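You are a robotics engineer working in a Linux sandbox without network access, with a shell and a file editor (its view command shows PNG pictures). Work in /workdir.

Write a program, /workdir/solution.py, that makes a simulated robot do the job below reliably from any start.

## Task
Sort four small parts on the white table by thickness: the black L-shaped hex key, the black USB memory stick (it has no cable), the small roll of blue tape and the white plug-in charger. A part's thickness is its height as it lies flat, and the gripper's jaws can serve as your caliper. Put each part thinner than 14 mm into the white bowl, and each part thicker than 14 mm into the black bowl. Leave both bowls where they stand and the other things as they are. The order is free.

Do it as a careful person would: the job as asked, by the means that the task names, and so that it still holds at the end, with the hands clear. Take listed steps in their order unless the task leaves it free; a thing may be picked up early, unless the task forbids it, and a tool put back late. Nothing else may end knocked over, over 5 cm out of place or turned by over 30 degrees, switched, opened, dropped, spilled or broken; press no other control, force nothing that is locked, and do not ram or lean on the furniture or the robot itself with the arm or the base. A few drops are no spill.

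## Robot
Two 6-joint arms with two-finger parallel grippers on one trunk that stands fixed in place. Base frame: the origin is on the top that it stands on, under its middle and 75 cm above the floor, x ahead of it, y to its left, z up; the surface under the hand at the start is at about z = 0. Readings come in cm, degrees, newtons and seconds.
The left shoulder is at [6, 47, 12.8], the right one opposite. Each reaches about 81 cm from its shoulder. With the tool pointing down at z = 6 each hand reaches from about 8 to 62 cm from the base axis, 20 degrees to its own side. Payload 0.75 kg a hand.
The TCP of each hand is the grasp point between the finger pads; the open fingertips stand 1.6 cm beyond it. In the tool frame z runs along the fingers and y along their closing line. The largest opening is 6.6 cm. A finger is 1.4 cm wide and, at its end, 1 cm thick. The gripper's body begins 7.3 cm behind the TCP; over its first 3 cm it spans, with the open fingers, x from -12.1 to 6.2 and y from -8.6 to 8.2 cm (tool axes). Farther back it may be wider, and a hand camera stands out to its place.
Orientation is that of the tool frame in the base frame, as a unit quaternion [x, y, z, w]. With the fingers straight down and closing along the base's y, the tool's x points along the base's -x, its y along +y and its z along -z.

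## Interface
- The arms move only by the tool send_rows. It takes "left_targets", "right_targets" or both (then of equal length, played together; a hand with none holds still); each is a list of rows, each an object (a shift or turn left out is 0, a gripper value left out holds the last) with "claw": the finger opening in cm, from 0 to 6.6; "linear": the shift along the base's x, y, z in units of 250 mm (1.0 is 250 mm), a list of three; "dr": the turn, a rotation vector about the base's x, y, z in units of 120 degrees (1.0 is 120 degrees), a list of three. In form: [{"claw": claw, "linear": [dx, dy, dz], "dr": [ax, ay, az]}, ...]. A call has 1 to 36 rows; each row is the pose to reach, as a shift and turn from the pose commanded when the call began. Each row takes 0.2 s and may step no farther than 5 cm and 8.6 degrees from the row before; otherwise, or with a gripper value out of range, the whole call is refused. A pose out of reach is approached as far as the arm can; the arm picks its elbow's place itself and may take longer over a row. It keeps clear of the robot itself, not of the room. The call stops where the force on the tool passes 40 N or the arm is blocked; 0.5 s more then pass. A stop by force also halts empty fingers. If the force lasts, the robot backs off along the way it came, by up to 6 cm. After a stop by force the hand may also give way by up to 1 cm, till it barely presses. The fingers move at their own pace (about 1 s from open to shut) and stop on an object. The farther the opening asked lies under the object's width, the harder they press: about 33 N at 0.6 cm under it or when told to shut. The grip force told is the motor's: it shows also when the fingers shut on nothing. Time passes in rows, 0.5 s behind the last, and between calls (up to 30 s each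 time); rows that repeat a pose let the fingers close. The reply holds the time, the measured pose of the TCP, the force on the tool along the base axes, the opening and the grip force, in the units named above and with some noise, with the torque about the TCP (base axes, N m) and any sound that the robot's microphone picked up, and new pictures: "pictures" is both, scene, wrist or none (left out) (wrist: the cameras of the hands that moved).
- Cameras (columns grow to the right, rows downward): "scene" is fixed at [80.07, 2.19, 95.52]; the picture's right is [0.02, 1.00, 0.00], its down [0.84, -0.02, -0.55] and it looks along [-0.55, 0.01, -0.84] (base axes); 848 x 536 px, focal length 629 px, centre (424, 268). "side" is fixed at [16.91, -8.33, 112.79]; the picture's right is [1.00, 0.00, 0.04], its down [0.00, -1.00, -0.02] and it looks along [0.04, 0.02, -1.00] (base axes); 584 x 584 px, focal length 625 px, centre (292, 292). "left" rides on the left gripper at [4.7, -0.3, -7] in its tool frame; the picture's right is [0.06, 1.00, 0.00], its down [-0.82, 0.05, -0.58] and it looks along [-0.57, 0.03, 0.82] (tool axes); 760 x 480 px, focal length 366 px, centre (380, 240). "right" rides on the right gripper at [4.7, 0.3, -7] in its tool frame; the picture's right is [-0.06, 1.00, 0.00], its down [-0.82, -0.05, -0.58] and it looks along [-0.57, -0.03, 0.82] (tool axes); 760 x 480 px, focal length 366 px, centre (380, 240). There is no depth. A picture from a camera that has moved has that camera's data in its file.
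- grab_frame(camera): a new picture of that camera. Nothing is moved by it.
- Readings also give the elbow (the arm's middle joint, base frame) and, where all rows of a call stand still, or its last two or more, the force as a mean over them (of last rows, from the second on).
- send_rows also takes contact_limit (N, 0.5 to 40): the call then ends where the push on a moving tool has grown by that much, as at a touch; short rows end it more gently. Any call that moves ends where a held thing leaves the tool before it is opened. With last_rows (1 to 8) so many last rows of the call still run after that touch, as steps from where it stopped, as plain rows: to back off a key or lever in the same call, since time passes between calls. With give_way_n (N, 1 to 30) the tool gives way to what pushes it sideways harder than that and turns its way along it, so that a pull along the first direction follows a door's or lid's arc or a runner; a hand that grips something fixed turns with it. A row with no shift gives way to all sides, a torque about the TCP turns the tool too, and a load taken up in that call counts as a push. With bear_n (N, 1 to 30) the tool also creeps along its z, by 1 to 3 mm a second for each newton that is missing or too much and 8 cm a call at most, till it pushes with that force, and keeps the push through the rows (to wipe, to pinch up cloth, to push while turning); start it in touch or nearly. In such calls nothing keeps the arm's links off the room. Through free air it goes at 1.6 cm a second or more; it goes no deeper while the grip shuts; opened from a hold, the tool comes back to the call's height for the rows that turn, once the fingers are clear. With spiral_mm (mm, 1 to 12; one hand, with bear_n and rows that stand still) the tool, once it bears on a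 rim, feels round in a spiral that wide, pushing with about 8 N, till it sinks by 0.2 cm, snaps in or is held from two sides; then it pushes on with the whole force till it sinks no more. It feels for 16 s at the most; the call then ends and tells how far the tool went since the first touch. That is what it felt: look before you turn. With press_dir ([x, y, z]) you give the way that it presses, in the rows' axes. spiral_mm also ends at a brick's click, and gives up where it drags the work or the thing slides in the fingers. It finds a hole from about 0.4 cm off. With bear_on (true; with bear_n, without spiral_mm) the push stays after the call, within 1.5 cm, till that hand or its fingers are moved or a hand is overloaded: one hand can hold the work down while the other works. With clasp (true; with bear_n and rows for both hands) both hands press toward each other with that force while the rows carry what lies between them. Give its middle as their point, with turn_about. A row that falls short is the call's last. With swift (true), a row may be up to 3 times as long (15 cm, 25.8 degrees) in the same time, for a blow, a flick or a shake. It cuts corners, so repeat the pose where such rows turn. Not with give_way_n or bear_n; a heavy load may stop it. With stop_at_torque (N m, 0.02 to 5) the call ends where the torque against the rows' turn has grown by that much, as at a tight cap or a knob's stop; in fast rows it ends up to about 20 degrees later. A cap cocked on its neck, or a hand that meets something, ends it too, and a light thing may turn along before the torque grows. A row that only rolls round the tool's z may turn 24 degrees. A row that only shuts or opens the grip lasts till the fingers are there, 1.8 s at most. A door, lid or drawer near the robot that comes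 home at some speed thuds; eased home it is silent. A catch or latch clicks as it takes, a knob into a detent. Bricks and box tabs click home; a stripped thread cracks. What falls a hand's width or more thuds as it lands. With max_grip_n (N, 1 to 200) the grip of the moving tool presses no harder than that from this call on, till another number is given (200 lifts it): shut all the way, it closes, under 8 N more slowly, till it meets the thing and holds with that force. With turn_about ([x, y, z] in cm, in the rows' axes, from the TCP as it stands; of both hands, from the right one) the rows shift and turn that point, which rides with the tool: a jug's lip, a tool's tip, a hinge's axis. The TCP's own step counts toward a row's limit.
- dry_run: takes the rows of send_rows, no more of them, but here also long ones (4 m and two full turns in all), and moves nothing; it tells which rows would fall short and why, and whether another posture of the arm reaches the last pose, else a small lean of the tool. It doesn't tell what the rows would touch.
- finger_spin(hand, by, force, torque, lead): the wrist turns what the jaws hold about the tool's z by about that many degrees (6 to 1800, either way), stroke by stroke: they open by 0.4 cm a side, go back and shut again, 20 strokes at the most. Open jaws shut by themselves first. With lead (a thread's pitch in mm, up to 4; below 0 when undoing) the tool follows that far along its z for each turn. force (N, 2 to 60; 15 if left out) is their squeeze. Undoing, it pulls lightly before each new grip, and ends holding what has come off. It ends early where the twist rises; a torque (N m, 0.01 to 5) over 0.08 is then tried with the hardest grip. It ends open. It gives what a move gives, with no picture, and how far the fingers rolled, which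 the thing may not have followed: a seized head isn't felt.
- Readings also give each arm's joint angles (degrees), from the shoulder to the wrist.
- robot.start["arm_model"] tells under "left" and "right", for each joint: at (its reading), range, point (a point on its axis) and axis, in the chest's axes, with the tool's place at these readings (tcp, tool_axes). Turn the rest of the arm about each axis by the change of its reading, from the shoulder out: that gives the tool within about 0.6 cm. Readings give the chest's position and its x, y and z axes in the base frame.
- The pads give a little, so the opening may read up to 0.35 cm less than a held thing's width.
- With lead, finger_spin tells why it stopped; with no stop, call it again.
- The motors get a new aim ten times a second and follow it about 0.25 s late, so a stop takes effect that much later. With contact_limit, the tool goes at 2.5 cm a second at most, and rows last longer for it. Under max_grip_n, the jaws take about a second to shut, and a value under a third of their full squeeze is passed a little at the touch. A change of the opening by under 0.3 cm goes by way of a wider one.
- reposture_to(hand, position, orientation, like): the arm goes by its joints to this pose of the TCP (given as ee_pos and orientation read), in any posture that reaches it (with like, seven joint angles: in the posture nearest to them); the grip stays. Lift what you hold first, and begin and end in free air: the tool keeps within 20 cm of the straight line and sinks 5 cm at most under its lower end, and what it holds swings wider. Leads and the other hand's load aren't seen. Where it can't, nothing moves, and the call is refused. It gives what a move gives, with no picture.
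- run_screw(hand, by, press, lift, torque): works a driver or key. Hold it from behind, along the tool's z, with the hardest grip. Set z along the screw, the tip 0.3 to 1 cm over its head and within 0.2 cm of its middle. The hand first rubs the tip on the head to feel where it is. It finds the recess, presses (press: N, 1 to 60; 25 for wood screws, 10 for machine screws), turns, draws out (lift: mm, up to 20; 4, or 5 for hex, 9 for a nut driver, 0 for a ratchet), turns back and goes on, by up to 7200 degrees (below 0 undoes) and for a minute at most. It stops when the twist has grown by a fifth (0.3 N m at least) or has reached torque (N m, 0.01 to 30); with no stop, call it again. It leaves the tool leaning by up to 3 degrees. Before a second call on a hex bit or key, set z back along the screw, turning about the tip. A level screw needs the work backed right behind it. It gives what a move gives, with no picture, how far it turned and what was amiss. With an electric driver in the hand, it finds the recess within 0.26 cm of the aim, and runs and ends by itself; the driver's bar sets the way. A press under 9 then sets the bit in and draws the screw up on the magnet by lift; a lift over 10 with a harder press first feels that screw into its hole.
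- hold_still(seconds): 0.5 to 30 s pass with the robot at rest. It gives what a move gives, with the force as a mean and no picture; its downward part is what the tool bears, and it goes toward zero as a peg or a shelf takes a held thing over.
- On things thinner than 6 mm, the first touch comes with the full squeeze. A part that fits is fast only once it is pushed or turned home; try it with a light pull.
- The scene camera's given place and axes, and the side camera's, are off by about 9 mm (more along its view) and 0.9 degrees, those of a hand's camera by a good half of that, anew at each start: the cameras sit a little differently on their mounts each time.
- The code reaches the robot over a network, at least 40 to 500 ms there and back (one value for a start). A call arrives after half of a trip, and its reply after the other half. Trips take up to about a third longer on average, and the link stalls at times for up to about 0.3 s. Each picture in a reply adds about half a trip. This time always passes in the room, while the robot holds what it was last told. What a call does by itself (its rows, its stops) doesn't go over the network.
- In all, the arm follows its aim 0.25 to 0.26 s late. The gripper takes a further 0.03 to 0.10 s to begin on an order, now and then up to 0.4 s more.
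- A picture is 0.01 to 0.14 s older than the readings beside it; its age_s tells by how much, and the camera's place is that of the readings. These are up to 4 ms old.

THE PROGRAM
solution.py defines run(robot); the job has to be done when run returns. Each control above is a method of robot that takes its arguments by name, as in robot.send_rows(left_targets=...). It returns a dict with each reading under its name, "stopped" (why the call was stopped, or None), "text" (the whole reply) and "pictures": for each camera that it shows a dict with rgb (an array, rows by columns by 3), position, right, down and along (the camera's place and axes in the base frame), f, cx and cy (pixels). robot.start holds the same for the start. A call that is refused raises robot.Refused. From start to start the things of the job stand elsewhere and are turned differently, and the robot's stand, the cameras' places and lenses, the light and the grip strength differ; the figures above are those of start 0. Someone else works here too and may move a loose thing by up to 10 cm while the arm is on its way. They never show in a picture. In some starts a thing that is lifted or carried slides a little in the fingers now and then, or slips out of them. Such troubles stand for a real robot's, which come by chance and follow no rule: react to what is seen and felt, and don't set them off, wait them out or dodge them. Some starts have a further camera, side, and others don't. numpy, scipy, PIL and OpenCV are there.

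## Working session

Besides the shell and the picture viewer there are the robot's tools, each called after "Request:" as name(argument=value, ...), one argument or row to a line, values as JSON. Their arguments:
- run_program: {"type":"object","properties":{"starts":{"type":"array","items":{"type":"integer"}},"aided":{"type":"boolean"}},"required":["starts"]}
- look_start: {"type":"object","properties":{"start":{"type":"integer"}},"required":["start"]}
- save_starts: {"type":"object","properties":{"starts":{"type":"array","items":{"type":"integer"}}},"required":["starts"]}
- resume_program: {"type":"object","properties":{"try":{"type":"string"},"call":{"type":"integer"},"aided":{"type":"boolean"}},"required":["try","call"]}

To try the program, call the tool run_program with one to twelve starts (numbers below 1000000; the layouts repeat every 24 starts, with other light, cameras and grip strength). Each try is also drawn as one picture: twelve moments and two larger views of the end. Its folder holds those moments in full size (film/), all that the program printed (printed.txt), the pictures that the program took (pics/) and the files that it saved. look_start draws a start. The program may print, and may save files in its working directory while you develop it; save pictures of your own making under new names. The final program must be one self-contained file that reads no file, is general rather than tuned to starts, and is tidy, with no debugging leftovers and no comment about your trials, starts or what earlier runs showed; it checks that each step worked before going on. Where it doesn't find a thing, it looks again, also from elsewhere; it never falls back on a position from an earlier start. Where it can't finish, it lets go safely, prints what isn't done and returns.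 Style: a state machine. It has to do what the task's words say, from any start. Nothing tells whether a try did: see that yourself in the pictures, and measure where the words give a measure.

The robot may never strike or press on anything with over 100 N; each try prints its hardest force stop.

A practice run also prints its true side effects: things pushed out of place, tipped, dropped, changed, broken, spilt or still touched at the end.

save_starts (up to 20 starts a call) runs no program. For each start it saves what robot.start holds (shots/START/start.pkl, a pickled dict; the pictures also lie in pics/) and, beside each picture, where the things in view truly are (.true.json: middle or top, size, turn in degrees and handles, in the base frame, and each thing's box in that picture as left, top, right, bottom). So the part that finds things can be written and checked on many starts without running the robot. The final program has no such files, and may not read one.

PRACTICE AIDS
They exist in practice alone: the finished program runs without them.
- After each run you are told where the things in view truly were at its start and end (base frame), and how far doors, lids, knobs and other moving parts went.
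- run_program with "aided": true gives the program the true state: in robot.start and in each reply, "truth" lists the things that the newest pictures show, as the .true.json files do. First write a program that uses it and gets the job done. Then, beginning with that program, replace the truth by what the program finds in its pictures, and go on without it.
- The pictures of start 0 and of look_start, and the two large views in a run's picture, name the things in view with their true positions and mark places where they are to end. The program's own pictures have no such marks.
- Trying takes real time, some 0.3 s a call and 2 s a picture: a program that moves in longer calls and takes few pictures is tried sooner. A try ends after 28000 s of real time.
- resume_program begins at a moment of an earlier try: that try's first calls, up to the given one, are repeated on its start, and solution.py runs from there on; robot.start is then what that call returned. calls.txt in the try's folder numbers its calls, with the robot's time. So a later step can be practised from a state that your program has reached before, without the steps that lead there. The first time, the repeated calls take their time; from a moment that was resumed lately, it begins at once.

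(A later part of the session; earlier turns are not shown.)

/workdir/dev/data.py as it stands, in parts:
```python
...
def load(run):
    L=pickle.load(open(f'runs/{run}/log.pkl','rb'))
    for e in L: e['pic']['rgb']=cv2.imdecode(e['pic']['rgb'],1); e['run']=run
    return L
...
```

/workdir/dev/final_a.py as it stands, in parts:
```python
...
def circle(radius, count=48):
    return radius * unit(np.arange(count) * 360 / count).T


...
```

View /tmp/f1023.png

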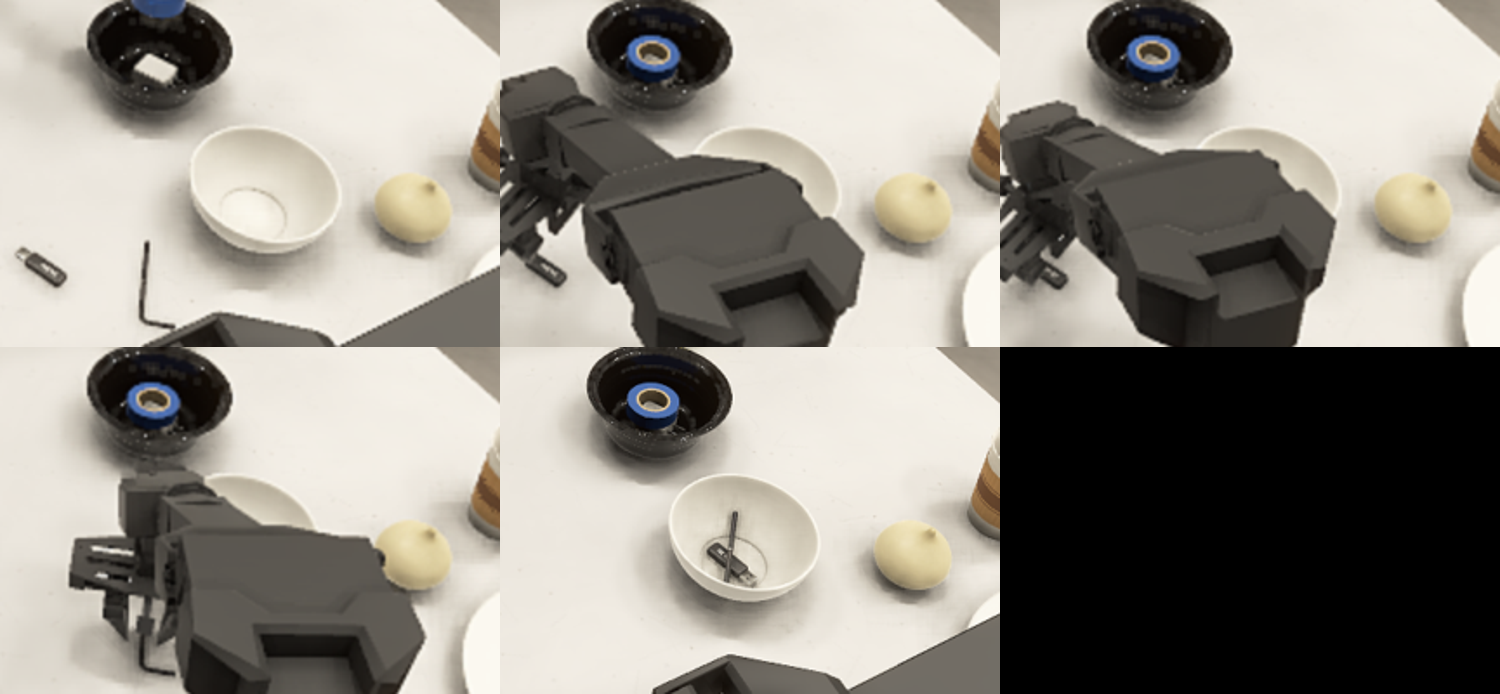

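```bash
cd /workdir && sed -n 1060,1084p solution.py && sed -n 1175,1503p solution.py
```

```text
            if self.spot(name, np.array([x, y], float), HIGH, bowl):
                return
        if name in PARTS:
            self.known.pop(name, None)
        raise Setback(f"the {name} was not found")

    def find_past_load(self, bowl, shun):
        """Little of a bowl shows past a load, so a sighting counts only where it bears out a likely place."""
        self.look()                     # this tells what the load leaves in view
        for place, height in self.likely_places(bowl):
            if apart(place, self.known[bowl].place) < 14 and self.look_at(place, height, bowl, shun):
                best = self.sight(bowl, place, 11, expected=True)
                if best and best.plain and apart(best.place, place) < 4.5:
                    self.known[bowl], self.tried = best, []
                    return
        raise Setback(f"the {bowl} was not found")

    def note_bowls(self, part):
        """Places the bowls round the part anew by the latest view, as far as that shows them."""
        for name in self.bowls_near(self.known[part].place, 26):
            for bowl in search(self.view, LOOKS[name], self.known[name].place, 10, 3)[:1]:
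                if bowl.score > 0.85 and bowl.seen > 0.45:
                    self.known[name] = bowl

    def follow(self, part, reach):
    def plan_release(self, name, pile):
        """The pose that holds the load low in the bowl, over what lies there; None if out of reach."""
        arm, bowl, centre = self.arm, BOWLS[name], self.known[name].place
        heading, wall, hand = arm.heading(centre), [bowl.wall(centre)], hand_points(arm.gap + 2)
        for lean in range(0, 43, 6):
            pose = Pose(np.zeros(3), heading, lean * unit(heading))
            load = pose.point(self.load)
            middle = (load.min(axis=0) + load.max(axis=0))[:2] / 2
            pose = pose.shifted(np.r_[centre - middle, bowl.floor + pile + 0.5 - load[:, 2].min()])
            while clearance([pose], hand, wall)[0] < 1.4 or clearance([pose], self.load, wall)[0] < 0.8:
                pose = pose.raised(0.4)
            if arm.stretch(pose) < REACH - 1 and arm.can_reach([pose], arm.gap + 2):
                return pose
        return None


# --------------------------------------------------------------------------------------
# The state machine
# --------------------------------------------------------------------------------------

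MAX_ATTEMPTS = 7


class State(Enum):
    """After the survey, each part goes from CHOOSE to CONFIRM; any setback leads to RECOVER."""
    SURVEY = auto()
    CHOOSE = auto()
    FIND = auto()
    APPROACH = auto()
    DRAG = auto()
    FEEL_TOP = auto()
    STRADDLE = auto()
    SEIZE = auto()
    CARRY = auto()
    RELEASE = auto()
    SET_DOWN = auto()
    CONFIRM = auto()
    RECOVER = auto()
    INSPECT = auto()
    FINISH = auto()
    END = auto()


class Sorter:
    """Each state is the method of its name: it does one step, checks it and returns the next state."""

    def __init__(self, robot):
        self.cell = Cell(robot)
        self.part = None
        self.grasp = None
        self.top = None                 # the fingertips' height on the part's top
        self.readings = {part: [] for part in PARTS}
        self.thickness = {}
        self.failed = {part: [] for part in PARTS}      # grasps that did not work out where it lies
        self.attempts = Counter()
        self.done = set()
        self.areas = Counter()          # how much of each colour each bowl has shown
        self.inspections = 0

    def run(self):
        state, setbacks = State.SURVEY, Counter()
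        while state is not State.END:
            try:
                following = getattr(self, state.name.lower())()
                setbacks[state] = 0
            except Setback as setback:
                print(f"{state.name.lower()}: {setback}")
                setbacks[state] += 1
                if state in (State.SURVEY, State.RECOVER, State.INSPECT) and setbacks[state] > 3:
                    following = State.FINISH
                else:
                    following = State.SURVEY if state is State.SURVEY else State.RECOVER
            state = following

    @property
    def arm(self):
        return self.cell.arm

    @property
    def sighting(self):
        return self.cell.known[self.part]

    @property
    def bowl(self):
        """The part's bowl; until it is measured, the one that its looks suggest."""
        return bowl_for(self.thickness.get(self.part, LOOKS[self.part][0].height))

    @property
    def wrong_bowl(self):
        return next(name for name in BOWLS if name != self.bowl)

    def holding(self):
        return self.cell.load is not None and self.arm.gap > min(0.4 * self.grasp.grip.width, 0.6)

    def check_hold(self):
        if not self.holding():
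            raise Setback(f"the {self.part} slipped out")

    def over_part(self, height):
        return self.grasp.pose(self.sighting, self.sighting.look.height + height)

    def on_top(self):
        return self.grasp.pose(self.sighting, 0).raised(self.sighting.look.height)

    def withdraw(self):
        """Backs out along the fingers, then rises to the cruising height."""
        out = self.arm.eased(self.arm.aim.backed(9 - self.arm.aim.place[2]))
        self.arm.move(out, self.arm.eased(out.at_least(CRUISE)), step=2.0)

    def let_go(self):
        """Opens the jaws and rises; from now on the part may lie any way up."""
        arm = self.arm
        self.cell.load = None
        self.cell.looks[self.part] = LOOKS[self.part] + TUMBLED_LOOKS.get(self.part, [])
        self.cell.known[self.part] = Sighting(self.sighting.look, arm.pose.place[:2], 0)
        arm.set_gap(max(arm.gap, self.grasp.grip.width) + 1.9)
        arm.move(arm.eased(arm.aim.at_least(CRUISE)), step=2.0)

    def note_thickness(self, reading):
        """Takes a clear reading that fits the picture, or one that an upright hand repeats; else a setback."""
        clear = abs(reading - LIMIT) > 0.25 and abs(reading - self.sighting.look.height) < 0.45
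        upright = np.hypot(*self.grasp.tilt) < 16
        repeats = upright and any(abs(reading - earlier) < 0.15 for earlier in self.readings[self.part])
        self.readings[self.part].append(reading)
        if reading < 0.2 or not (clear or repeats):
            raise Setback(f"doubtful reading of {10 * reading:.0f} mm for the {self.part}")
        self.thickness[self.part] = reading
        print(f"{self.part}: {10 * reading:.0f} mm thick, for the {self.bowl}")

    def survey(self):
        """Gets an overview from the fixed cameras and places both bowls with a hand camera."""
        cell = self.cell
        if not cell.fixed_views:
            cell.calibrate()
        cell.overlook()
        for name in LOOKS.keys() - cell.known.keys():
            for lead in cell.leads(name)[:1]:
                cell.known[name] = lead
        for name in BOWLS:
            cell.find(name, name)
        return State.CHOOSE

    def choose(self):
        """Picks the next part; one that keeps failing waits for the others."""
        left = [part for part in PARTS if part not in self.done and self.attempts[part] < MAX_ATTEMPTS]
        if not left:
            return State.INSPECT
        self.part, self.grasp = min(left, key=lambda part: self.attempts[part] // 3), None
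        return State.FIND

    def find(self):
        """Places the part, and the bowls beside it, with a hand camera."""
        self.attempts[self.part] += 1
        self.cell.find(self.part, self.bowl)
        self.cell.note_bowls(self.part)
        return State.APPROACH

    def approach(self):
        """Comes down over the part in two stages, and begins anew if it turns out to lie elsewhere."""
        cell, self.top = self.cell, None
        for _ in range(4):
            self.grasp = cell.plan_grasp(self.part, self.bowl, self.failed[self.part])
            cell.travel(*cell.vantage(self.over_part(7.0), self.grasp.gap))
            planned = cell.grasp_cost(self.grasp, self.sighting)
            if not cell.follow(self.part, 3.0) or cell.grasp_cost(self.grasp, self.sighting) > planned + 2.5:
                continue
            self.arm.move(self.arm.eased(self.over_part(6.5)), self.over_part(HOVER), gap=self.grasp.gap, step=1.2)
            if cell.follow(self.part, 1.5):
                if self.grasp.drags:
                    return State.DRAG
                slim = self.grasp.grip.width < 1
                return State.STRADDLE if slim or self.part in self.thickness else State.FEEL_TOP
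            self.arm.move(self.arm.eased(self.arm.aim.backed(4.5)))
        raise Setback(f"the {self.part} does not stay in one place")

    def drag(self):
        """Draws a part that the open jaws cannot get at into the open, under the shut fingertips."""
        arm = self.arm
        shift = self.cell.way_out(self.part)
        behind = 0.14 * (self.sighting.look.height < 0.5)        # a shaft is raked from behind
        arm.set_gap(0)
        arm.touch(self.on_top().shifted([*-behind * shift, 0]))
        arm.wipe(shift)
        self.withdraw()
        self.cell.known[self.part] = Sighting(self.sighting.look, self.sighting.place + shift, 0)
        self.failed[self.part].clear()
        return State.CHOOSE

    def feel_top(self):
        """The first half of a depth measure: the shut jaws rest on the part's top."""
        self.arm.set_gap(0)
        self.top = self.arm.touch(self.on_top())
        self.arm.move(self.arm.eased(self.over_part(6.5)), step=1.5)
        self.arm.move(self.over_part(HOVER), gap=self.grasp.gap, step=1.0)
        if self.cell.follow(self.part, 1.5):
            return State.STRADDLE
        raise Setback(f"the {self.part} has moved")

    def straddle(self):
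        """The second half: the open jaws go down round the part and rest on the table."""
        table = self.arm.touch(self.over_part(-self.sighting.look.height))
        if self.top is not None:
            self.note_thickness(self.top - table)
        return State.SEIZE

    def seize(self):
        """Shuts the jaws; the hex key's shaft is as high as it is wide, so they read its thickness."""
        arm, width = self.arm, self.grasp.grip.width
        arm.set_gap(0)
        slack = 0.7 if len(self.cell.looks[self.part]) == len(LOOKS[self.part]) else 1.6     # it may have tumbled
        if not max(0.15, width - slack) < arm.gap < width + slack:
            raise Setback(f"the jaws stopped at {10 * arm.gap:.0f} mm on the {self.part}")
        if self.part not in self.thickness:
            self.note_thickness(arm.gap)
        outline = self.sighting.outline
        corners = np.r_[outline, level(outline[:, :2], arm.pose.tip_height(arm.gap))]
        self.cell.load = (corners - arm.pose.place) @ arm.pose.axes
        if self.cell.is_wedged(self.sighting):
            arm.move(arm.aim.raised(0.4), arm.aim.shifted([*self.cell.way_out(self.part), 1.0]), step=0.8)
        arm.move(arm.aim.raised(3.5), step=1.0)
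        self.check_hold()
        return State.CARRY

    def carry(self):
        """Brings the part over its bowl and makes sure where that stands now."""
        if apart(self.arm.shoulder, self.cell.known[self.bowl].place) > FARTHEST + 3:
            return State.SET_DOWN
        self.cell.find_past_load(self.bowl, shun=self.wrong_bowl)
        self.check_hold()
        return State.RELEASE

    def release(self):
        """Lowers the part into its bowl and lets go."""
        arm = self.arm
        pile = sum(self.thickness[part] for part in self.done if bowl_for(self.thickness[part]) == self.bowl)
        pose = self.cell.plan_release(self.bowl, pile)
        if pose is None:
            return State.SET_DOWN
        arm.move(arm.eased(pose.at_least(self.cell.cruise - 1.5)), step=2.0)
        arm.move(pose.raised(1.5), step=1.5)
        arm.nudge(pose)
        self.check_hold()
        self.let_go()
        return State.CONFIRM

    def set_down(self):
        """Lays the part on a free spot that both arms reach; the empty hand can then place the bowls anew."""
        def cost(spot):
            ground = level(spot + np.r_[circle(2, 8), circle(4.5, 12), circle(7, 16)], 0)
            return 12 * min(view.clutter(ground) for view in cell.fixed_views) - cell.space(self.part, spot)

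        cell, arm = self.cell, self.arm
        cell.overlook()
        for spot in sorted(np.array(list(itertools.product((16, 20, 24, 28), range(-12, 13, 4)))), key=cost):
            yaw = arm.heading(spot)
            pose = Pose([*spot, 0], yaw, np.array(self.grasp.tilt, float) @ spin(yaw))
            pose = pose.raised(-pose.point(cell.load)[:, 2].min())
            easy = cell.crowding([pose], arm.gap + 2) == 0 and arm.stretch(pose.backed(3.0)) < REACH - 1
            if easy and cell.in_reach(arm, pose, arm.gap):
                cell.travel(pose.backed(3.0), shun=self.wrong_bowl)
                arm.touch(pose)
                self.let_go()
                return State.SURVEY
        raise Setback(f"no free spot for the {self.part} is in reach")

    def confirm(self):
        """The part is in its bowl if that shows more of the part's colour than it did before."""
        cell, channel = self.cell, self.sighting.look.channel
        cell.find(self.bowl, self.bowl)
        area = area_in_bowl(cell.view, cell.known[self.bowl], channel)
        if area > self.areas[self.bowl, channel] + 2.0:
            self.areas[self.bowl, channel] = area
            self.done.add(self.part)
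        else:
            print(f"the {self.part} does not show in the {self.bowl}")
        return State.CHOOSE

    def recover(self):
        """Gets the hand clear after a setback, and finds out what became of a carried part."""
        cell, arm = self.cell, self.arm
        if cell.load is not None:
            arm.set_gap(0)
        if self.holding():
            self.attempts["load"] += 1
            arm.move(arm.eased(arm.aim.at_least(cell.cruise)), step=2.0)
            if self.attempts["load"] > 2 * MAX_ATTEMPTS:
                return State.FINISH
            return State.CARRY if self.attempts["load"] % 3 else State.SET_DOWN
        if cell.load is not None:
            near_bowl = self.bowl in cell.bowls_near(arm.pose.place, 18)
            self.let_go()
            return State.CONFIRM if near_bowl else State.CHOOSE
        if self.grasp and arm.aim.place[2] < CRUISE - 1:
            self.failed[self.part].append(self.grasp)
            if arm.gap > 0.1:
                arm.set_gap(max(arm.gap, self.grasp.gap))
            self.withdraw()
        return State.CHOOSE

    def inspect(self):
        """Makes sure that no part that counts as sorted still lies on the table."""
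        cell = self.cell
        self.inspections += 1
        cell.overlook()
        for part in sorted(self.done):
            bowl = bowl_for(self.thickness[part])
            for lead in cell.leads(part, least=0.85)[:2]:
                if distance(lead.outline, cell.body).min() > 1.5 and cell.spot(part, lead.place, CRUISE, bowl):
                    self.done.remove(part)
                    return State.CHOOSE if self.inspections < 3 else State.FINISH
        return State.FINISH

    def finish(self):
        """Lays down what the hand still holds, parks it and tells what is not done."""
        for _ in range(3):
            try:
                if self.holding():
                    self.set_down()
                self.cell.park()
                break
            except Setback as setback:
                print(f"finish: {setback}")
        left = [part for part in PARTS if part not in self.done]
        print("not done: " + ", ".join(left) if left else "all four parts are sorted")
        return State.END


def run(robot):
    Sorter(robot).run()
```

```bash
cd /workdir && sed -n 1,56p solution.py && sed -n 492,600p solution.py && ls dev
```

```text
"""Sorts four small parts into two bowls by their measured thickness.

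The fixed cameras give leads, a hand camera confirms them and guides the hand, and the jaws
take the measure. Lengths are in cm and angles in degrees, in the base frame unless noted.
"""
import heapq
import itertools
from collections import Counter
from dataclasses import dataclass, field
from enum import Enum, auto

import cv2
import numpy as np
from scipy import fft, ndimage
from scipy.spatial.transform import Rotation

# --------------------------------------------------------------------------------------
# Poses and the room that the hand needs
# --------------------------------------------------------------------------------------

FINGERS_DOWN = Rotation.from_quat([0, 1, 0, 0])
MAX_GAP = 6.6
TIPS = np.array([0, 0, 1.6])        # these three in the tool frame
WRIST = np.array([0, 0, -20.0])
LENS = np.array([4.7, 0, -7.0])
REACH = 58.5                        # shoulder to wrist, with the elbow still bent
SHEER = 1.2                         # the hand comes in along its fingers, and straight down this last bit
MAX_ROLL = 155.0                    # the wrist's turn against the arm's heading


def wrap(angle):
    return (angle + 180.0) % 360.0 - 180.0


def unit(angle):
    return np.array([np.cos(np.radians(angle)), np.sin(np.radians(angle))])


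def bearing(vector):
    return float(np.degrees(np.arctan2(vector[1], vector[0])))


def spin(angle):
    """The plane rotation by this angle, for row vectors."""
    return np.array([unit(angle), unit(angle + 90)])


def apart(a, b):
    """The distance between two places as seen from above."""
    return float(np.hypot(a[0] - b[0], a[1] - b[1]))


@dataclass
class Pose:
    """A TCP pose. The hand camera faces along yaw; the fingertips lean toward lean."""
    place: np.ndarray
    The outline runs round its top (upper) and its foot (lower); inward points to the side
    where the channel is higher, by at least step. core holds points of the thing's own colour.
    doubt is taken off the score of a way to lie that is rare.
    """
    channel: str
    step: float
    upper: np.ndarray
    lower: np.ndarray
    inward: np.ndarray
    core: np.ndarray
    period: float
    grips: list = field(default_factory=list)
    doubt: float = 0.0

    @property
    def height(self):
        return float(self.upper[:, 2].max())

    @property
    def radius(self):
        return float(np.linalg.norm(self.upper[:, :2], axis=1).max())

    @property
    def is_bowl(self):
        return not self.grips


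def level(points, z):
    return np.column_stack([points, np.full(len(points), z)])


def circle(radius, count=48):
    return radius * unit(np.arange(count) * 360 / count).T


def trace(chains):
    """Points along counter-clockwise chains of corners, with their inward normals."""
    points, inward = [], []
    for spacing, *corners in chains:
        for a, b in zip(corners, corners[1:]):
            run = np.subtract(b, a)
            count = max(1, round(np.linalg.norm(run) / spacing))
            points += [a + run * (i + 0.5) / count for i in range(count)]
            inward += [unit(bearing(run) + 90)] * count
    return np.array(points), np.array(inward)


def block_look(channel, step, length, width, foot, top, doubt=0.0):
    """A box. A slim one's ends count for more, as they tell it from a piece of the key's shaft."""
    x, y, cut = length / 2, width / 2, 0.12 * width
    close = 0.3 if width > 1 else 0.08
    points, inward = trace([(0.3, (cut - x, -y), (x - cut, -y)), (close, (x, cut - y), (x, y - cut)),
                            (0.3, (x - cut, y), (cut - x, y)), (close, (-x, y - cut), (-x, cut - y))])
    grips = [Grip((off * (x - 1), 0), 90, width, 3 * abs(off)) for off in (0, -1, 1)]
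    return Look(channel, step, level(points, top), level(points, foot), inward,
                level(points * 0.7, top), 180, grips, doubt)


def key_look(side):
    """The hex key, its long leg along x and its short leg toward side * y."""
    points, inward = trace([(0.5, (3.75, 0.27), (-4.75, 0.27), (-4.75, -0.27), (3.9, -0.27)),
                            (0.25, (3.9, -0.27), (4.5, -0.02), (4.75, 0.6), (4.75, 3.3), (4.2, 3.3),
                             (4.2, 0.75), (3.75, 0.27))])
    points, inward = points * [1, side], inward * [1, side]
    outline = level(points, 0.25)
    grips = [Grip((x, 0), 90, 0.55, 0.4 * abs(x - 1)) for x in (-3.5, -2, -0.5, 1, 2.5)]
    grips.append(Grip((4.48, 2.0 * side), 0, 0.55, 2.0))
    return Look("dark", 0.5, outline, outline, inward, level(points + 0.27 * inward, 0.25), 360, grips)


def tape_look():
    """The roll of tape; it is taken by its wall, with one finger in the hole."""
    outer, inner = circle(3.05, 40), circle(2.0, 20)
    return Look("blue", 0.08, level(np.r_[outer, inner], 1.9), np.r_[level(outer, 0), level(inner, 1.9)],
                np.r_[circle(-1, 40), circle(1, 20)], level(circle(2.5, 24), 1.9), 0,
                [Grip(tuple(2.4 * unit(angle)), angle, 1.35) for angle in range(0, 360, 20)])


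def standing_tape_look():
    """The roll of tape on its edge, its axis along y."""
    arc = 3.05 * unit(np.linspace(15, 165, 12)).T
    sides = [(x, side * 0.95, z) for side in (-1, 1) for x, z in arc]
    ends = [(side * 3.05, y, 0) for side in (-1, 1) for y in (-0.6, -0.2, 0.2, 0.6)]
    inward = [(0, -np.sign(y)) for _, y, _ in sides] + [(-np.sign(x), 0) for x, _, _ in ends]
    outline, middle = np.array(sides + ends), np.array([0, 0, 3.05])
    return Look("blue", 0.08, middle + outline, middle + outline * [1, 1, -1], np.array(inward),
                middle + outline[:12] * [0.95, 0, 0.95], 180, [Grip((0, 0), 90, 1.9)], 0.04)


def white_bowl_looks():
    """The white bowl shows by its bright thin rim, and as a disc creamier than the table."""
    rim, disc = level(np.r_[circle(7.7), circle(7.0)], 6.7), level(circle(7.45), 6.7)
    core = level(circle(6, 24), 6.7)
    return [Look("white", 0.03, rim, rim, np.r_[circle(-1), circle(1)], core, 0),
            Look("cream", 0.007, disc, disc, circle(-1), core, 0)]


def sharp_rim_look():
    """Any sharp arc of the white bowl's size; a plate has such arcs too."""
    rim = level(np.r_[circle(7.75), circle(7.05)], 6.7)
    return Look("edge", 0.008, rim, rim, np.r_[circle(-1), circle(1)], level(circle(6, 24), 6.7), 0)


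def black_bowl_look():
    return Look("black", 0.4, level(circle(8.5), 6.8), level(circle(5.5), 0.5), circle(-1),
                level(circle(6.8, 24), 6.8), 0)


LOOKS = {
an_dry.py
an_dry2.py
an_dry3.py
an_dry4.py
base.py
build.sh
ch.py
collect.py
data.py
dbg_edge.py
ed.py
ev_bare.py
ev_bare2.py
ev_bb.py
ev_bowl.py
ev_fixed.py
ev_gain.py
ev_loaded.py
ev_moved.py
ev_t.py
ev_white.py
ev_wrist.py
exp1.py
final_a.py
fp.py
geo.py
inb.py
lib.py
m0.jpg
m1.jpg
m2.jpg
m3.jpg
m_find.py
m_head.py
m_job.py
m_motion.py
m_view.py
mont.py
mont2.py
moves.py
mv.py
old_find3.py
old_find4.py
old_find5.py
old_job1.py
old_job2.py
old_job3.py
old_job4.py
old_job5.py
old_view3.py
old_view4.py
old_view5.py
ov.py
res.py
sat.py
show.py
slide.py
sub.py
tab.py
tab2.py
tips.py
tips2.py
wb.py
wrap.py
x_both.py
x_drag.py
x_drop.py
x_dry.py
x_dry2.py
x_dry3.py
x_lift.py
x_rim.py
x_set.py
x_tight.py
```

```bash
cd /workdir && ls shots | tr '\n' ' '; echo; python3 - <<'E'
import json, glob, numpy as np, cv2
for s in (15,1023):
    for f in glob.glob(f'shots/{s}/pics/*scene*.true.json')[:1]:
        t=json.load(open(f))
        t=t if isinstance(t,list) else t.get('things',t)
        print(s,[x for x in t if 'bowl' in str(x)])
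d='runs/040_start1023/pics/'
out=[]
for n in ['012','202','205','215']:
    c=json.load(open(d+n+'_right.json')); im=cv2.imread(d+n+'_right.png')
    for ctr,col in (((31.8,-13.6),(0,0,255)),((29.8,-13.0),(0,160,0))):
        a=np.linspace(0,2*np.pi,90); P=np.c_[ctr[0]+7.7*np.cos(a),ctr[1]+7.7*np.sin(a),6.7+0*a]-c['position']
        z=P@c['along']; uv=np.c_[P@c['right']/z*c['f']+c['cx'],P@c['down']/z*c['f']+c['cy']]
        for u,v in uv: cv2.circle(im,(int(u),int(v)),1,col,-1)
    cv2.putText(im,n,(5,20),0,0.7,(0,0,255),2); out.append(im)
cv2.imwrite('/tmp/o1023.png',np.vstack([np.hstack(out[:2]),np.hstack(out[2:])]))
E
```

```text
0 1 10 11 12 13 14 15 16 17 18 19 2 20 21 22 23 24 25 26 27 28 29 3 30 31 32 33 34 35 36 37 38 39 4 5 6 7 8 9 
15 [{'name': 'cereal bowl', 'centre': [32.6, -14.0, 3.4], 'size': [15.0, 14.8, 6.8], 'yaw': 0.0, 'tilt': 0, 'foot_top_z': [0.0, 6.8], 'box': [597, 293, 711, 389]}, {'name': 'takeout bowl', 'centre': [32.4, 8.4, 3.5], 'size': [17.1, 17.1, 7.0], 'yaw': 45.0, 'tilt': 0, 'foot_top_z': [0.0, 7.0], 'box': [479, 208, 592, 300]}]
```

View /tmp/o1023.png

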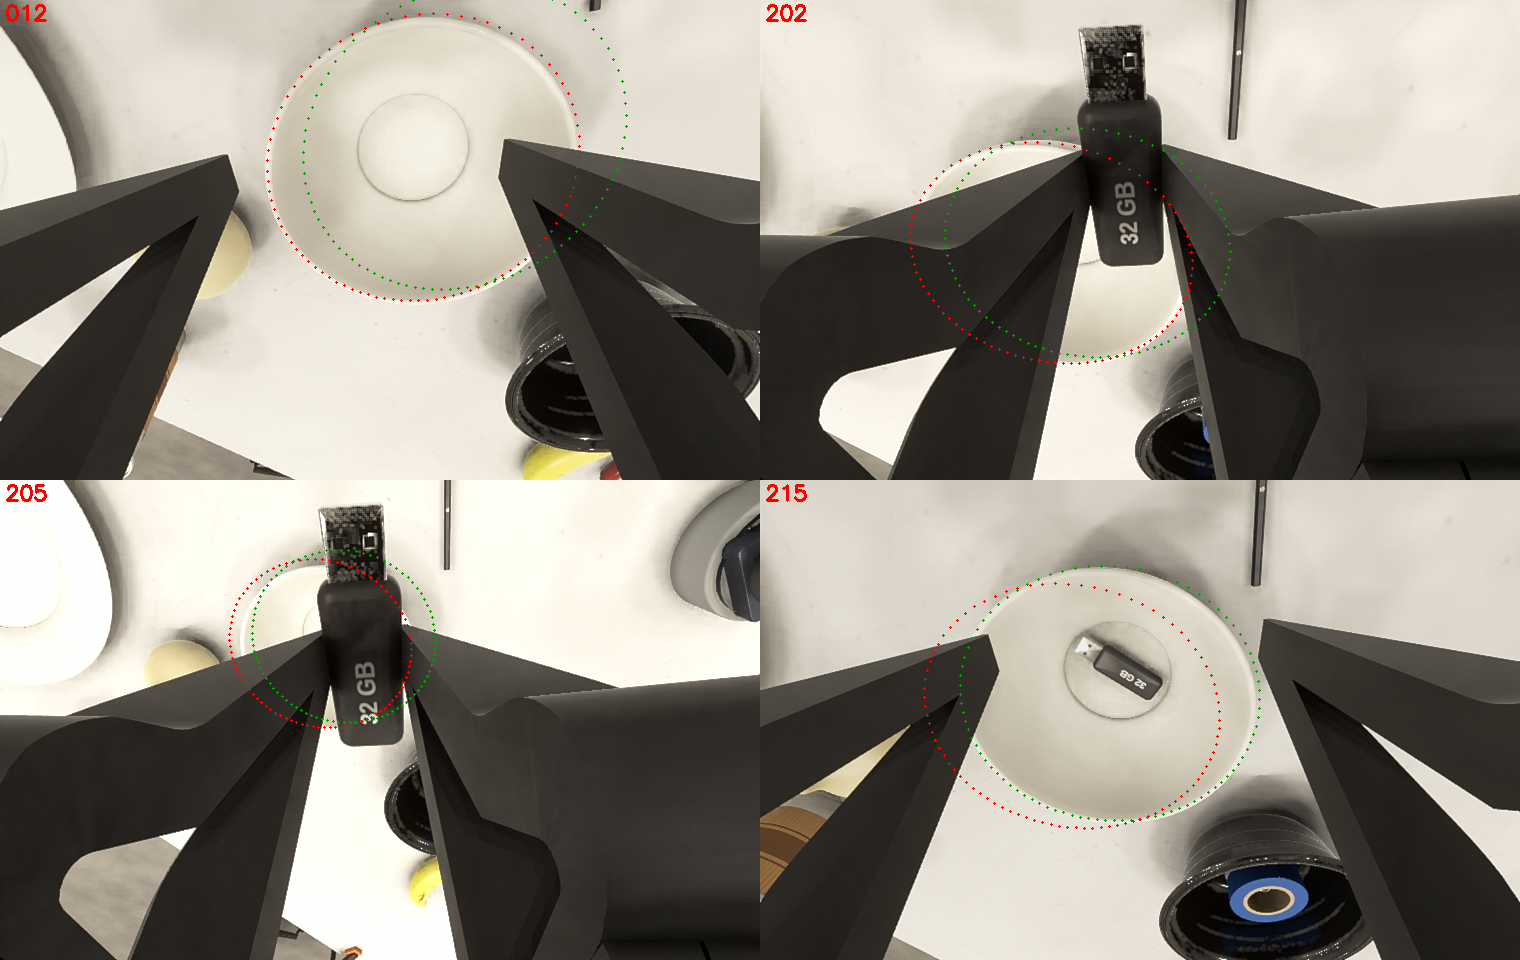

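```bash
cd /workdir && sed -n 345,490p solution.py && sed -n 600,800p solution.py
```

```text
    return values.reshape(pixels.shape[:-1] + image.shape[2:])


def finger_edge(side, gap):
    """The corners of one finger's outline as the hand camera sees it (tool frame)."""
    corners = np.array([[1.28, 1.42, -1.0], [0.77, 0.2, 1.62], [0.77, 0, 1.62],
                        [-0.21, 0, 1.62], [-1.19, 0.27, -1.0]])
    corners[:, 1] = side * (corners[:, 1] + gap / 2)
    return corners


class View:
    """A picture with its camera. A hand camera's view also knows where the fingers are."""

    def __init__(self, picture, body, hand=None, gap=MAX_GAP, mount=(0, 0, 0), bowls=()):
        self.body, self.bowls, self.hand, self.gap = body, list(bowls), hand, gap
        self.axes = np.array([picture["right"], picture["down"], picture["along"]], float)
        self.position = np.array(picture["position"], float)
        self.focal = picture["f"]
        self.centre = np.array([picture["cx"], picture["cy"]]) - 0.5
        rgb = cv2.GaussianBlur(np.asarray(picture["rgb"], np.float32), (0, 0), 0.8)
        self.free = np.ones(rgb.shape[:2], np.float32)
        self.enough = 0.35              # the share of an outline that has to be in view
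        if hand is not None:
            self.position += hand.axes @ mount
            self.cover_fingers()
        grey = rgb.mean(axis=2)
        low, high = np.percentile(grey[self.free > 0], [70, 90])
        table = np.median(rgb[(grey >= low) & (grey <= high) & (self.free > 0)], axis=0)
        red, green, blue = cv2.split(rgb / np.maximum(table, 1))
        low, high = np.minimum(np.minimum(red, green), blue), np.maximum(np.maximum(red, green), blue)
        warmth = (red - blue) / (red + blue + 0.1)
        neutral = high - low < 0.12
        # From close up, black shows highlights, the table shows shade, and a thin part is not blurred.
        gloss, shade, deep_shade, dark = (0.0, 0.6, 0.6, 0.68) if hand is None else (0.25, 0.45, 0.28, 0.57)
        dark += 0.3 * np.mean(grey[self.free > 0] > 250)     # an overexposed table is brighter than it reads
        white = np.log(low + 0.05)
        self.channels = {"dark": -np.log(high + 0.05), "black": -np.log(np.maximum(high, gloss) + 0.05),
                         "white": white, "blue": np.clip(-warmth, 0, 0.4),
                         "edge": np.minimum(np.hypot(*np.gradient(cv2.GaussianBlur(white, (0, 0), 1))), 0.05),
                         "cream": np.clip(cv2.GaussianBlur(warmth, (0, 0), 1.5), -0.02, 0.04)}
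        masks = {"dark": neutral & (high < dark), "black": high < 0.5, "white": neutral & (low > 0.6),
                 "blue": warmth < -0.17, "cream": (high - low < 0.16) & (low > 0.6),
                 "table": neutral & (low > shade), "grey": neutral & (low > deep_shade)}
        masks["edge"] = masks["white"]
        self.masks = {name: mask.astype(np.float32) for name, mask in masks.items()}

    def project(self, points):
        seen = (points - self.position) @ self.axes.T
        return self.centre + self.focal * seen[..., :2] / np.maximum(seen[..., 2:], 1e-3)

    def sees(self, pixels):
        return sample(self.free, pixels, cv2.BORDER_CONSTANT) > 0.99

    def would_see(self, hand, points):
        """The share of these points that would show past the fingers and their load from another pose."""
        return float(self.sees(self.project(self.hand.point((points - hand.place) @ hand.axes))).mean())

    def hides(self, look, points, margin=0.0):
        """Which of a thing's points lie behind the body, grown by the margin, or for a part behind a bowl."""
        return (hidden(self.position, points, self.body, margin)
                | hidden(self.position, points, [] if look.is_bowl else self.bowls))

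    def share(self, channel, points):
        """The share of these points, of those in view, that have the channel's colour."""
        pixels = self.project(points)
        seen = self.sees(pixels)
        return float(sample(self.masks[channel], pixels)[seen].sum() / max(seen.sum(), 1))

    def clutter(self, points):
        """The share of these points that show something other than the white table."""
        pixels = self.project(points)
        return float(np.mean(self.sees(pixels) & (sample(self.masks["table"], pixels) < 0.5)))

    def cover_fingers(self):
        for side in (-1, 1):
            _, _, near, far, root = self.project(self.hand.point(finger_edge(side, self.gap)))
            outward = np.array([side, 0])
            corners = [near + 900 * outward + [0, 130], near - 5 * outward - [0, 5],
                       far - 5 * outward, far + 9 * (root - far) - 5 * outward, [380 + 2000 * side, 2000]]
            cv2.fillPoly(self.free, [np.round(corners).astype(np.int32)], 0)

    def cover(self, points):
        """Leaves out what lies behind these points, such as a thing in the fingers."""
        hull = cv2.convexHull(np.round(self.project(points)).astype(np.int32))
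        cv2.fillPoly(self.free, [hull], 0)
        cv2.polylines(self.free, [hull], True, 0, 30)
        self.enough = 0.22

    def plan(self, image, corner, size, height, scale):
        """The image as seen from above on a level plane; rows run along y, columns along x."""
        camera = np.array([[self.focal, 0, self.centre[0]], [0, self.focal, self.centre[1]], [0, 0, 1]])
        plane = np.column_stack([[1 / scale, 0, 0], [0, 1 / scale, 0],
                                 np.r_[corner, height] - self.position])
        shape = tuple(int(n) for n in np.multiply(size, scale))
        warped = cv2.warpPerspective(image, camera @ self.axes @ plane, shape,
                                     flags=cv2.INTER_LINEAR | cv2.WARP_INVERSE_MAP)
        a, b, c = self.axes[2] @ plane
        warped[a * np.arange(shape[0]) + b * np.arange(shape[1])[:, None] + c < 1] = 0
        return warped


def find_mount(views):
    """How far a hand camera sits off its given place (tool frame), from the fingers' outline."""
    def contrast(view, offsets, width):
        points, runs = [], []
        for side in (-1, 1):
            corners = finger_edge(side, view.gap)
            for first in (0, 2, 3):
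                run = corners[first + 1] - corners[first]
                points += [corners[first] + share * run for share in np.linspace(0.05, 0.95, 9)]
                runs += [-side * run] * 9
        points = np.array(points) - offsets[:, None]
        pixels = view.project(view.hand.point(points))
        run = view.project(view.hand.point(points + 0.01 * np.array(runs))) - pixels
        out = width * run[..., ::-1] * [1, -1] / np.linalg.norm(run, axis=-1, keepdims=True)
        dark = view.channels["dark"]
        return np.tanh((sample(dark, pixels - out) - sample(dark, pixels + out)) / 0.7).mean(axis=1)

    best = np.zeros(3)
    for span, count, width in ((1.8, 19, 6.0), (0.25, 9, 3.0), (0.08, 7, 1.5)):
        offsets = best + np.array(list(itertools.product(np.linspace(-span, span, count), repeat=3)))
        scores = np.mean([contrast(view, offsets, width) for view in views], axis=0)
        best = offsets[np.argmax(scores)]
    return best


# --------------------------------------------------------------------------------------
# The things of the job, and finding them by their outlines
# --------------------------------------------------------------------------------------

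@dataclass
class Grip:
    """Where the jaws take a thing, in its own frame: they close along across, over width.

    With no width, the shut jaws only press on its top there.
    """
    point: tuple
    across: float
    width: float
    cost: float = 0.0


@dataclass
class Look:
    """How a thing looks when it lies one way, in its own frame.
LOOKS = {
    "hex key": [key_look(1), key_look(-1)],
    "USB stick": [block_look("dark", 0.5, 4.45, 1.8, 0.2, 0.7)],
    "tape": [tape_look()],
    "charger": [block_look("white", 0.09, 4.4, 3.5, 0.4, 2.2)],
    "white bowl": white_bowl_looks(),
    "black bowl": [black_bowl_look()],
}
TUMBLED_LOOKS = {                   # how a part may come to rest after a fall
    "USB stick": [block_look("dark", 0.5, 4.45, 0.9, 0.2, 1.6, 0.04)],
    "tape": [standing_tape_look()],
    "charger": [block_look("white", 0.09, 4.4, 2.3, 0.4, 3.3, 0.04),
                block_look("white", 0.09, 3.5, 2.3, 0.4, 4.2, 0.06)],
}
FAINT_LOOKS = {"white bowl": [sharp_rim_look()]}


@dataclass
class Sighting:
    """A thing as found: score tells how well it fits, seen what share of its outline was in view."""
    look: Look
    place: np.ndarray
    yaw: float
    score: float = 0.0
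    seen: float = 1.0

    def point(self, own):
        return self.place + np.asarray(own) @ spin(self.yaw)

    @property
    def outline(self):
        return lay_out(self.look.upper, np.r_[self.place, self.yaw, 1])

    @property
    def rating(self):
        return self.score * min(1, self.seen / 0.7)

    @property
    def merit(self):
        return self.score + 0.5 * self.rating

    @property
    def plain(self):
        """Whether this is beyond doubt."""
        return self.score > 0.74 if self.look.is_bowl else self.score > 0.8 and self.seen > 0.72


def lay_out(points, fits):
    """Own-frame points in the base frame, for one fit (x, y, yaw, size) or for each of many."""
    x, y, yaw, size = np.moveaxis(fits, -1, 0)[..., None]
    cos, sin = size * np.cos(np.radians(yaw)), size * np.sin(np.radians(yaw))
    return np.stack([x + cos * points[:, 0] - sin * points[:, 1],
                     y + sin * points[:, 0] + cos * points[:, 1], 0 * x + points[:, 2]], axis=-1)


def edge_contrast(view, look, fits, width, shift=0.0):
    """The contrast across each point of the outline, in steps, and which points are in view."""
    image, inward = view.channels[look.channel], level(look.inward, 0)

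    def across(outline):
        inner, outer = (view.project(lay_out(outline + (shift + w) * inward, fits))
                        for w in (width, -width))
        seen = view.sees(inner) & view.sees(outer)
        return np.where(seen, sample(image, inner) - sample(image, outer), 0), seen

    contrast, seen = across(look.upper)
    if look.lower is not look.upper:
        upper = lay_out(look.upper, fits)
        facing = np.sum((lay_out(look.upper + inward, fits) - upper) * (view.position - upper), axis=-1) < 0
        contrast = np.where(facing, np.maximum(contrast, across(look.lower)[0]), contrast)
    return contrast / look.step, seen


def colour_fit(view, look, fit):
    """The share of the thing's own colour in it, as far as it shows beside what may hide it."""
    core = lay_out(look.core, fit)
    core = core[~view.hides(look, core, margin=1.2)]
    return view.share(look.channel, core) if len(core) > 0.22 * len(look.core) else 0.0


def bare_share(view, look, fit, seen):
    """The share of white table round the outline, leaving out the bowls, the body and its shade."""
    shares, bare = [], "table" if look.channel == "dark" else "grey"
    for edge in (look.upper, look.lower):
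        ring = lay_out(edge - level(look.inward, 0), fit)
        clear = seen & ~view.hides(look, ring, margin=1.8)
        shares.append(view.share(bare, ring[clear if clear.mean() > 0.3 else seen | ~seen.any()]))
    return max(shares)


def propose(view, look, centre, reach, yaws, count):
    """Rough fits: where the edges in a plan view run as the outline does."""
    scale = 4.0 if look.is_bowl else 5.0 if view.hand is None else 7.0
    margin = int(np.ceil(look.radius * scale)) + 1
    corner, size = centre - reach - margin / scale, 2 * (reach + margin / scale) * np.ones(2)
    plan, free = (view.plan(image, corner, size, look.upper[:, 2].mean(), 2 * scale)
                  for image in (view.channels[look.channel], view.free))
    free = cv2.erode(free, np.ones((9, 9)))[::2, ::2] > 0.99
    along_y, along_x = np.gradient(cv2.GaussianBlur(plan, (0, 0), 1.6)[::2, ::2])
    slope = (along_x + 1j * along_y) * free
    shape = [fft.next_fast_len(n) for n in slope.shape]
    spectrum = fft.fft2(slope / np.hypot(np.abs(slope), 0.3 * look.step), shape)
    best, best_yaw = np.full(slope.shape, -1, np.float32), np.zeros(slope.shape)
    for yaw in yaws:
        kernel = np.zeros(shape, np.complex64)
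        columns, rows = np.round(look.upper[:, :2] @ spin(yaw) * scale).astype(int).T
        np.add.at(kernel, (-rows, -columns), look.inward @ spin(yaw) @ [1, -1j] / len(rows))
        match = fft.ifft2(spectrum * fft.fft2(kernel)).real[:len(slope), :slope.shape[1]]
        best_yaw[match > best] = yaw
        best = np.maximum(best, match)
    peaks = (best == ndimage.maximum_filter(best, int(1.6 * scale))) & (best > 0.1)
    rows, columns = np.array(np.nonzero(peaks[margin:-margin, margin:-margin])) + margin
    fits = np.column_stack([corner + np.column_stack([columns, rows]) / scale,
                            best_yaw[rows, columns], np.ones(len(rows))])
    ranked = (fit for fit in fits[np.argsort(-best[rows, columns])]
              if view.share(look.channel, lay_out(look.core, fit)) > 0.25 and colour_fit(view, look, fit) > 0.4)
    return list(itertools.islice(ranked, count))


def refine(view, look, fit):
    """Fits the outline closely and rates it by its edges, its colour and the bare table round it."""
    pixel = np.linalg.norm(np.r_[fit[:2], look.height] - view.position) / view.focal
    width = max(1.4 * pixel, 0.35 if look.is_bowl else 0.1)
    steps = (-2, -1, 0, 1, 2)
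    grid = np.array(list(itertools.product(steps, steps, steps if look.period else [0],
                                           [0] if view.hand is None else steps)))
    for step in (0.25, 0.12, 0.06, 0.03):
        fits = fit + grid * [step, step, np.degrees(step / look.radius), 0.08 * step]
        contrast, _ = edge_contrast(view, look, fits, max(step, width))
        fit = fits[np.argmax(np.tanh(contrast / 2.5).sum(axis=1))]
    slack = look.radius * (0.02 if view.hand is None or look.is_bowl else 0.05)
    tries = [edge_contrast(view, look, fit, width, shift) for shift in np.linspace(-slack, slack, 5)]
    found = np.clip(np.max([contrast for contrast, _ in tries], axis=0), 0, 1)
    outline = lay_out(look.upper, fit)
    exposed = distance(outline, view.body) > 0.8
    seen = tries[2][1] & exposed & ~view.hides(look, outline)
    score = found[seen].sum() / max(seen.sum(), view.enough * len(seen))
    score *= min(1, colour_fit(view, look, fit) / 0.75)
    if not look.is_bowl and look.channel != "blue":
        score *= min(1, bare_share(view, look, fit, seen) / 0.85) ** 2
    return Sighting(look, fit[:2], float(fit[2]), float(score) - look.doubt, seen.sum() / max(exposed.sum(), 1))


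def search(view, looks, centre, reach, count=5):
    """Sightings of a thing within reach of centre (along x and y), the best first."""
    sightings = []
    for look in looks:
        yaws = np.arange(0, look.period or 1, 30 / look.radius)
        fits = propose(view, look, np.asarray(centre, float), reach * np.ones(2), yaws, count)
        sightings += [refine(view, look, fit) for fit in fits]
    return sorted(sightings, key=lambda sighting: -sighting.merit)


def track(view, last, reach):
    """The best fit that lies about as the last sighting did, even if little of it is in view."""
    yaws = last.yaw + np.arange(-12, 13, 4) * bool(last.look.period)
    fits = propose(view, last.look, last.place, np.full(2, reach), np.unique(yaws), 4)
    sightings = [refine(view, last.look, fit) for fit in fits + [np.r_[last.place, last.yaw, 1]]]
    return max(sightings, key=lambda sighting: sighting.score - 0.05 * apart(sighting.place, last.place))


def area_in_bowl(view, bowl, channel):
    """How much of this colour lies in the bowl (cm2), thin highlights left out."""
    inside = np.zeros_like(view.free)
    rim = view.project(level(bowl.place + circle(bowl.look.radius - 1.2), bowl.look.height))
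    cv2.fillPoly(inside, [np.round(rim).astype(np.int32)], 1)
    inside *= view.free
    coloured, least = view.masks[channel], 11
    if channel == "dark" and inside.any():
        coloured, least = view.channels["dark"] > np.median(view.channels["dark"][inside > 0]) + 0.36, 3
    found = (view.plan(coloured * inside, bowl.place - 9, (18, 18), 2.0, 10) > 0.5).astype(np.uint8)
    patch = cv2.getStructuringElement(cv2.MORPH_ELLIPSE, (least, least))
    return cv2.morphologyEx(found, cv2.MORPH_OPEN, patch).sum() / 100


# --------------------------------------------------------------------------------------
# Planning and looking
# --------------------------------------------------------------------------------------

PARTS = ("charger", "tape", "USB stick", "hex key")
LIMIT = 1.4                         # thinner parts go into the white bowl, thicker into the black
TABLE = ((29, -4), (35, 54))        # the middle and the half sizes of the area within reach
CRUISE, HIGH = 16.0, 29.0           # the TCP's height on the way, and for a wide view
HOVER = 2.6                         # the fingertips over a part, for the last look
MARGIN, AMPLE = 2.2, 3.0            # the room round the hand that will just do, and that surely does
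FARTHEST = 72.0                     # from a shoulder to a bowl that its hand can still serve
MIDDLE = (22, 0)                    # where both arms work with ease
PLAY = 2.3                          # how much wider than a part the jaws open
LEANS = (0, 12, -12, 24, -24, 35, -35)
TILTS = list(itertools.product(LEANS, (0, 9, -9, 18, -18)))     # along and across the jaws
DRAG_COST = 7.0                     # a grasp has to be this poor before dragging is the better choice


@dataclass
class Bowl:
    rim: float
    height: float
    floor: float
    inner_foot: float

    def outside(self, place):
```

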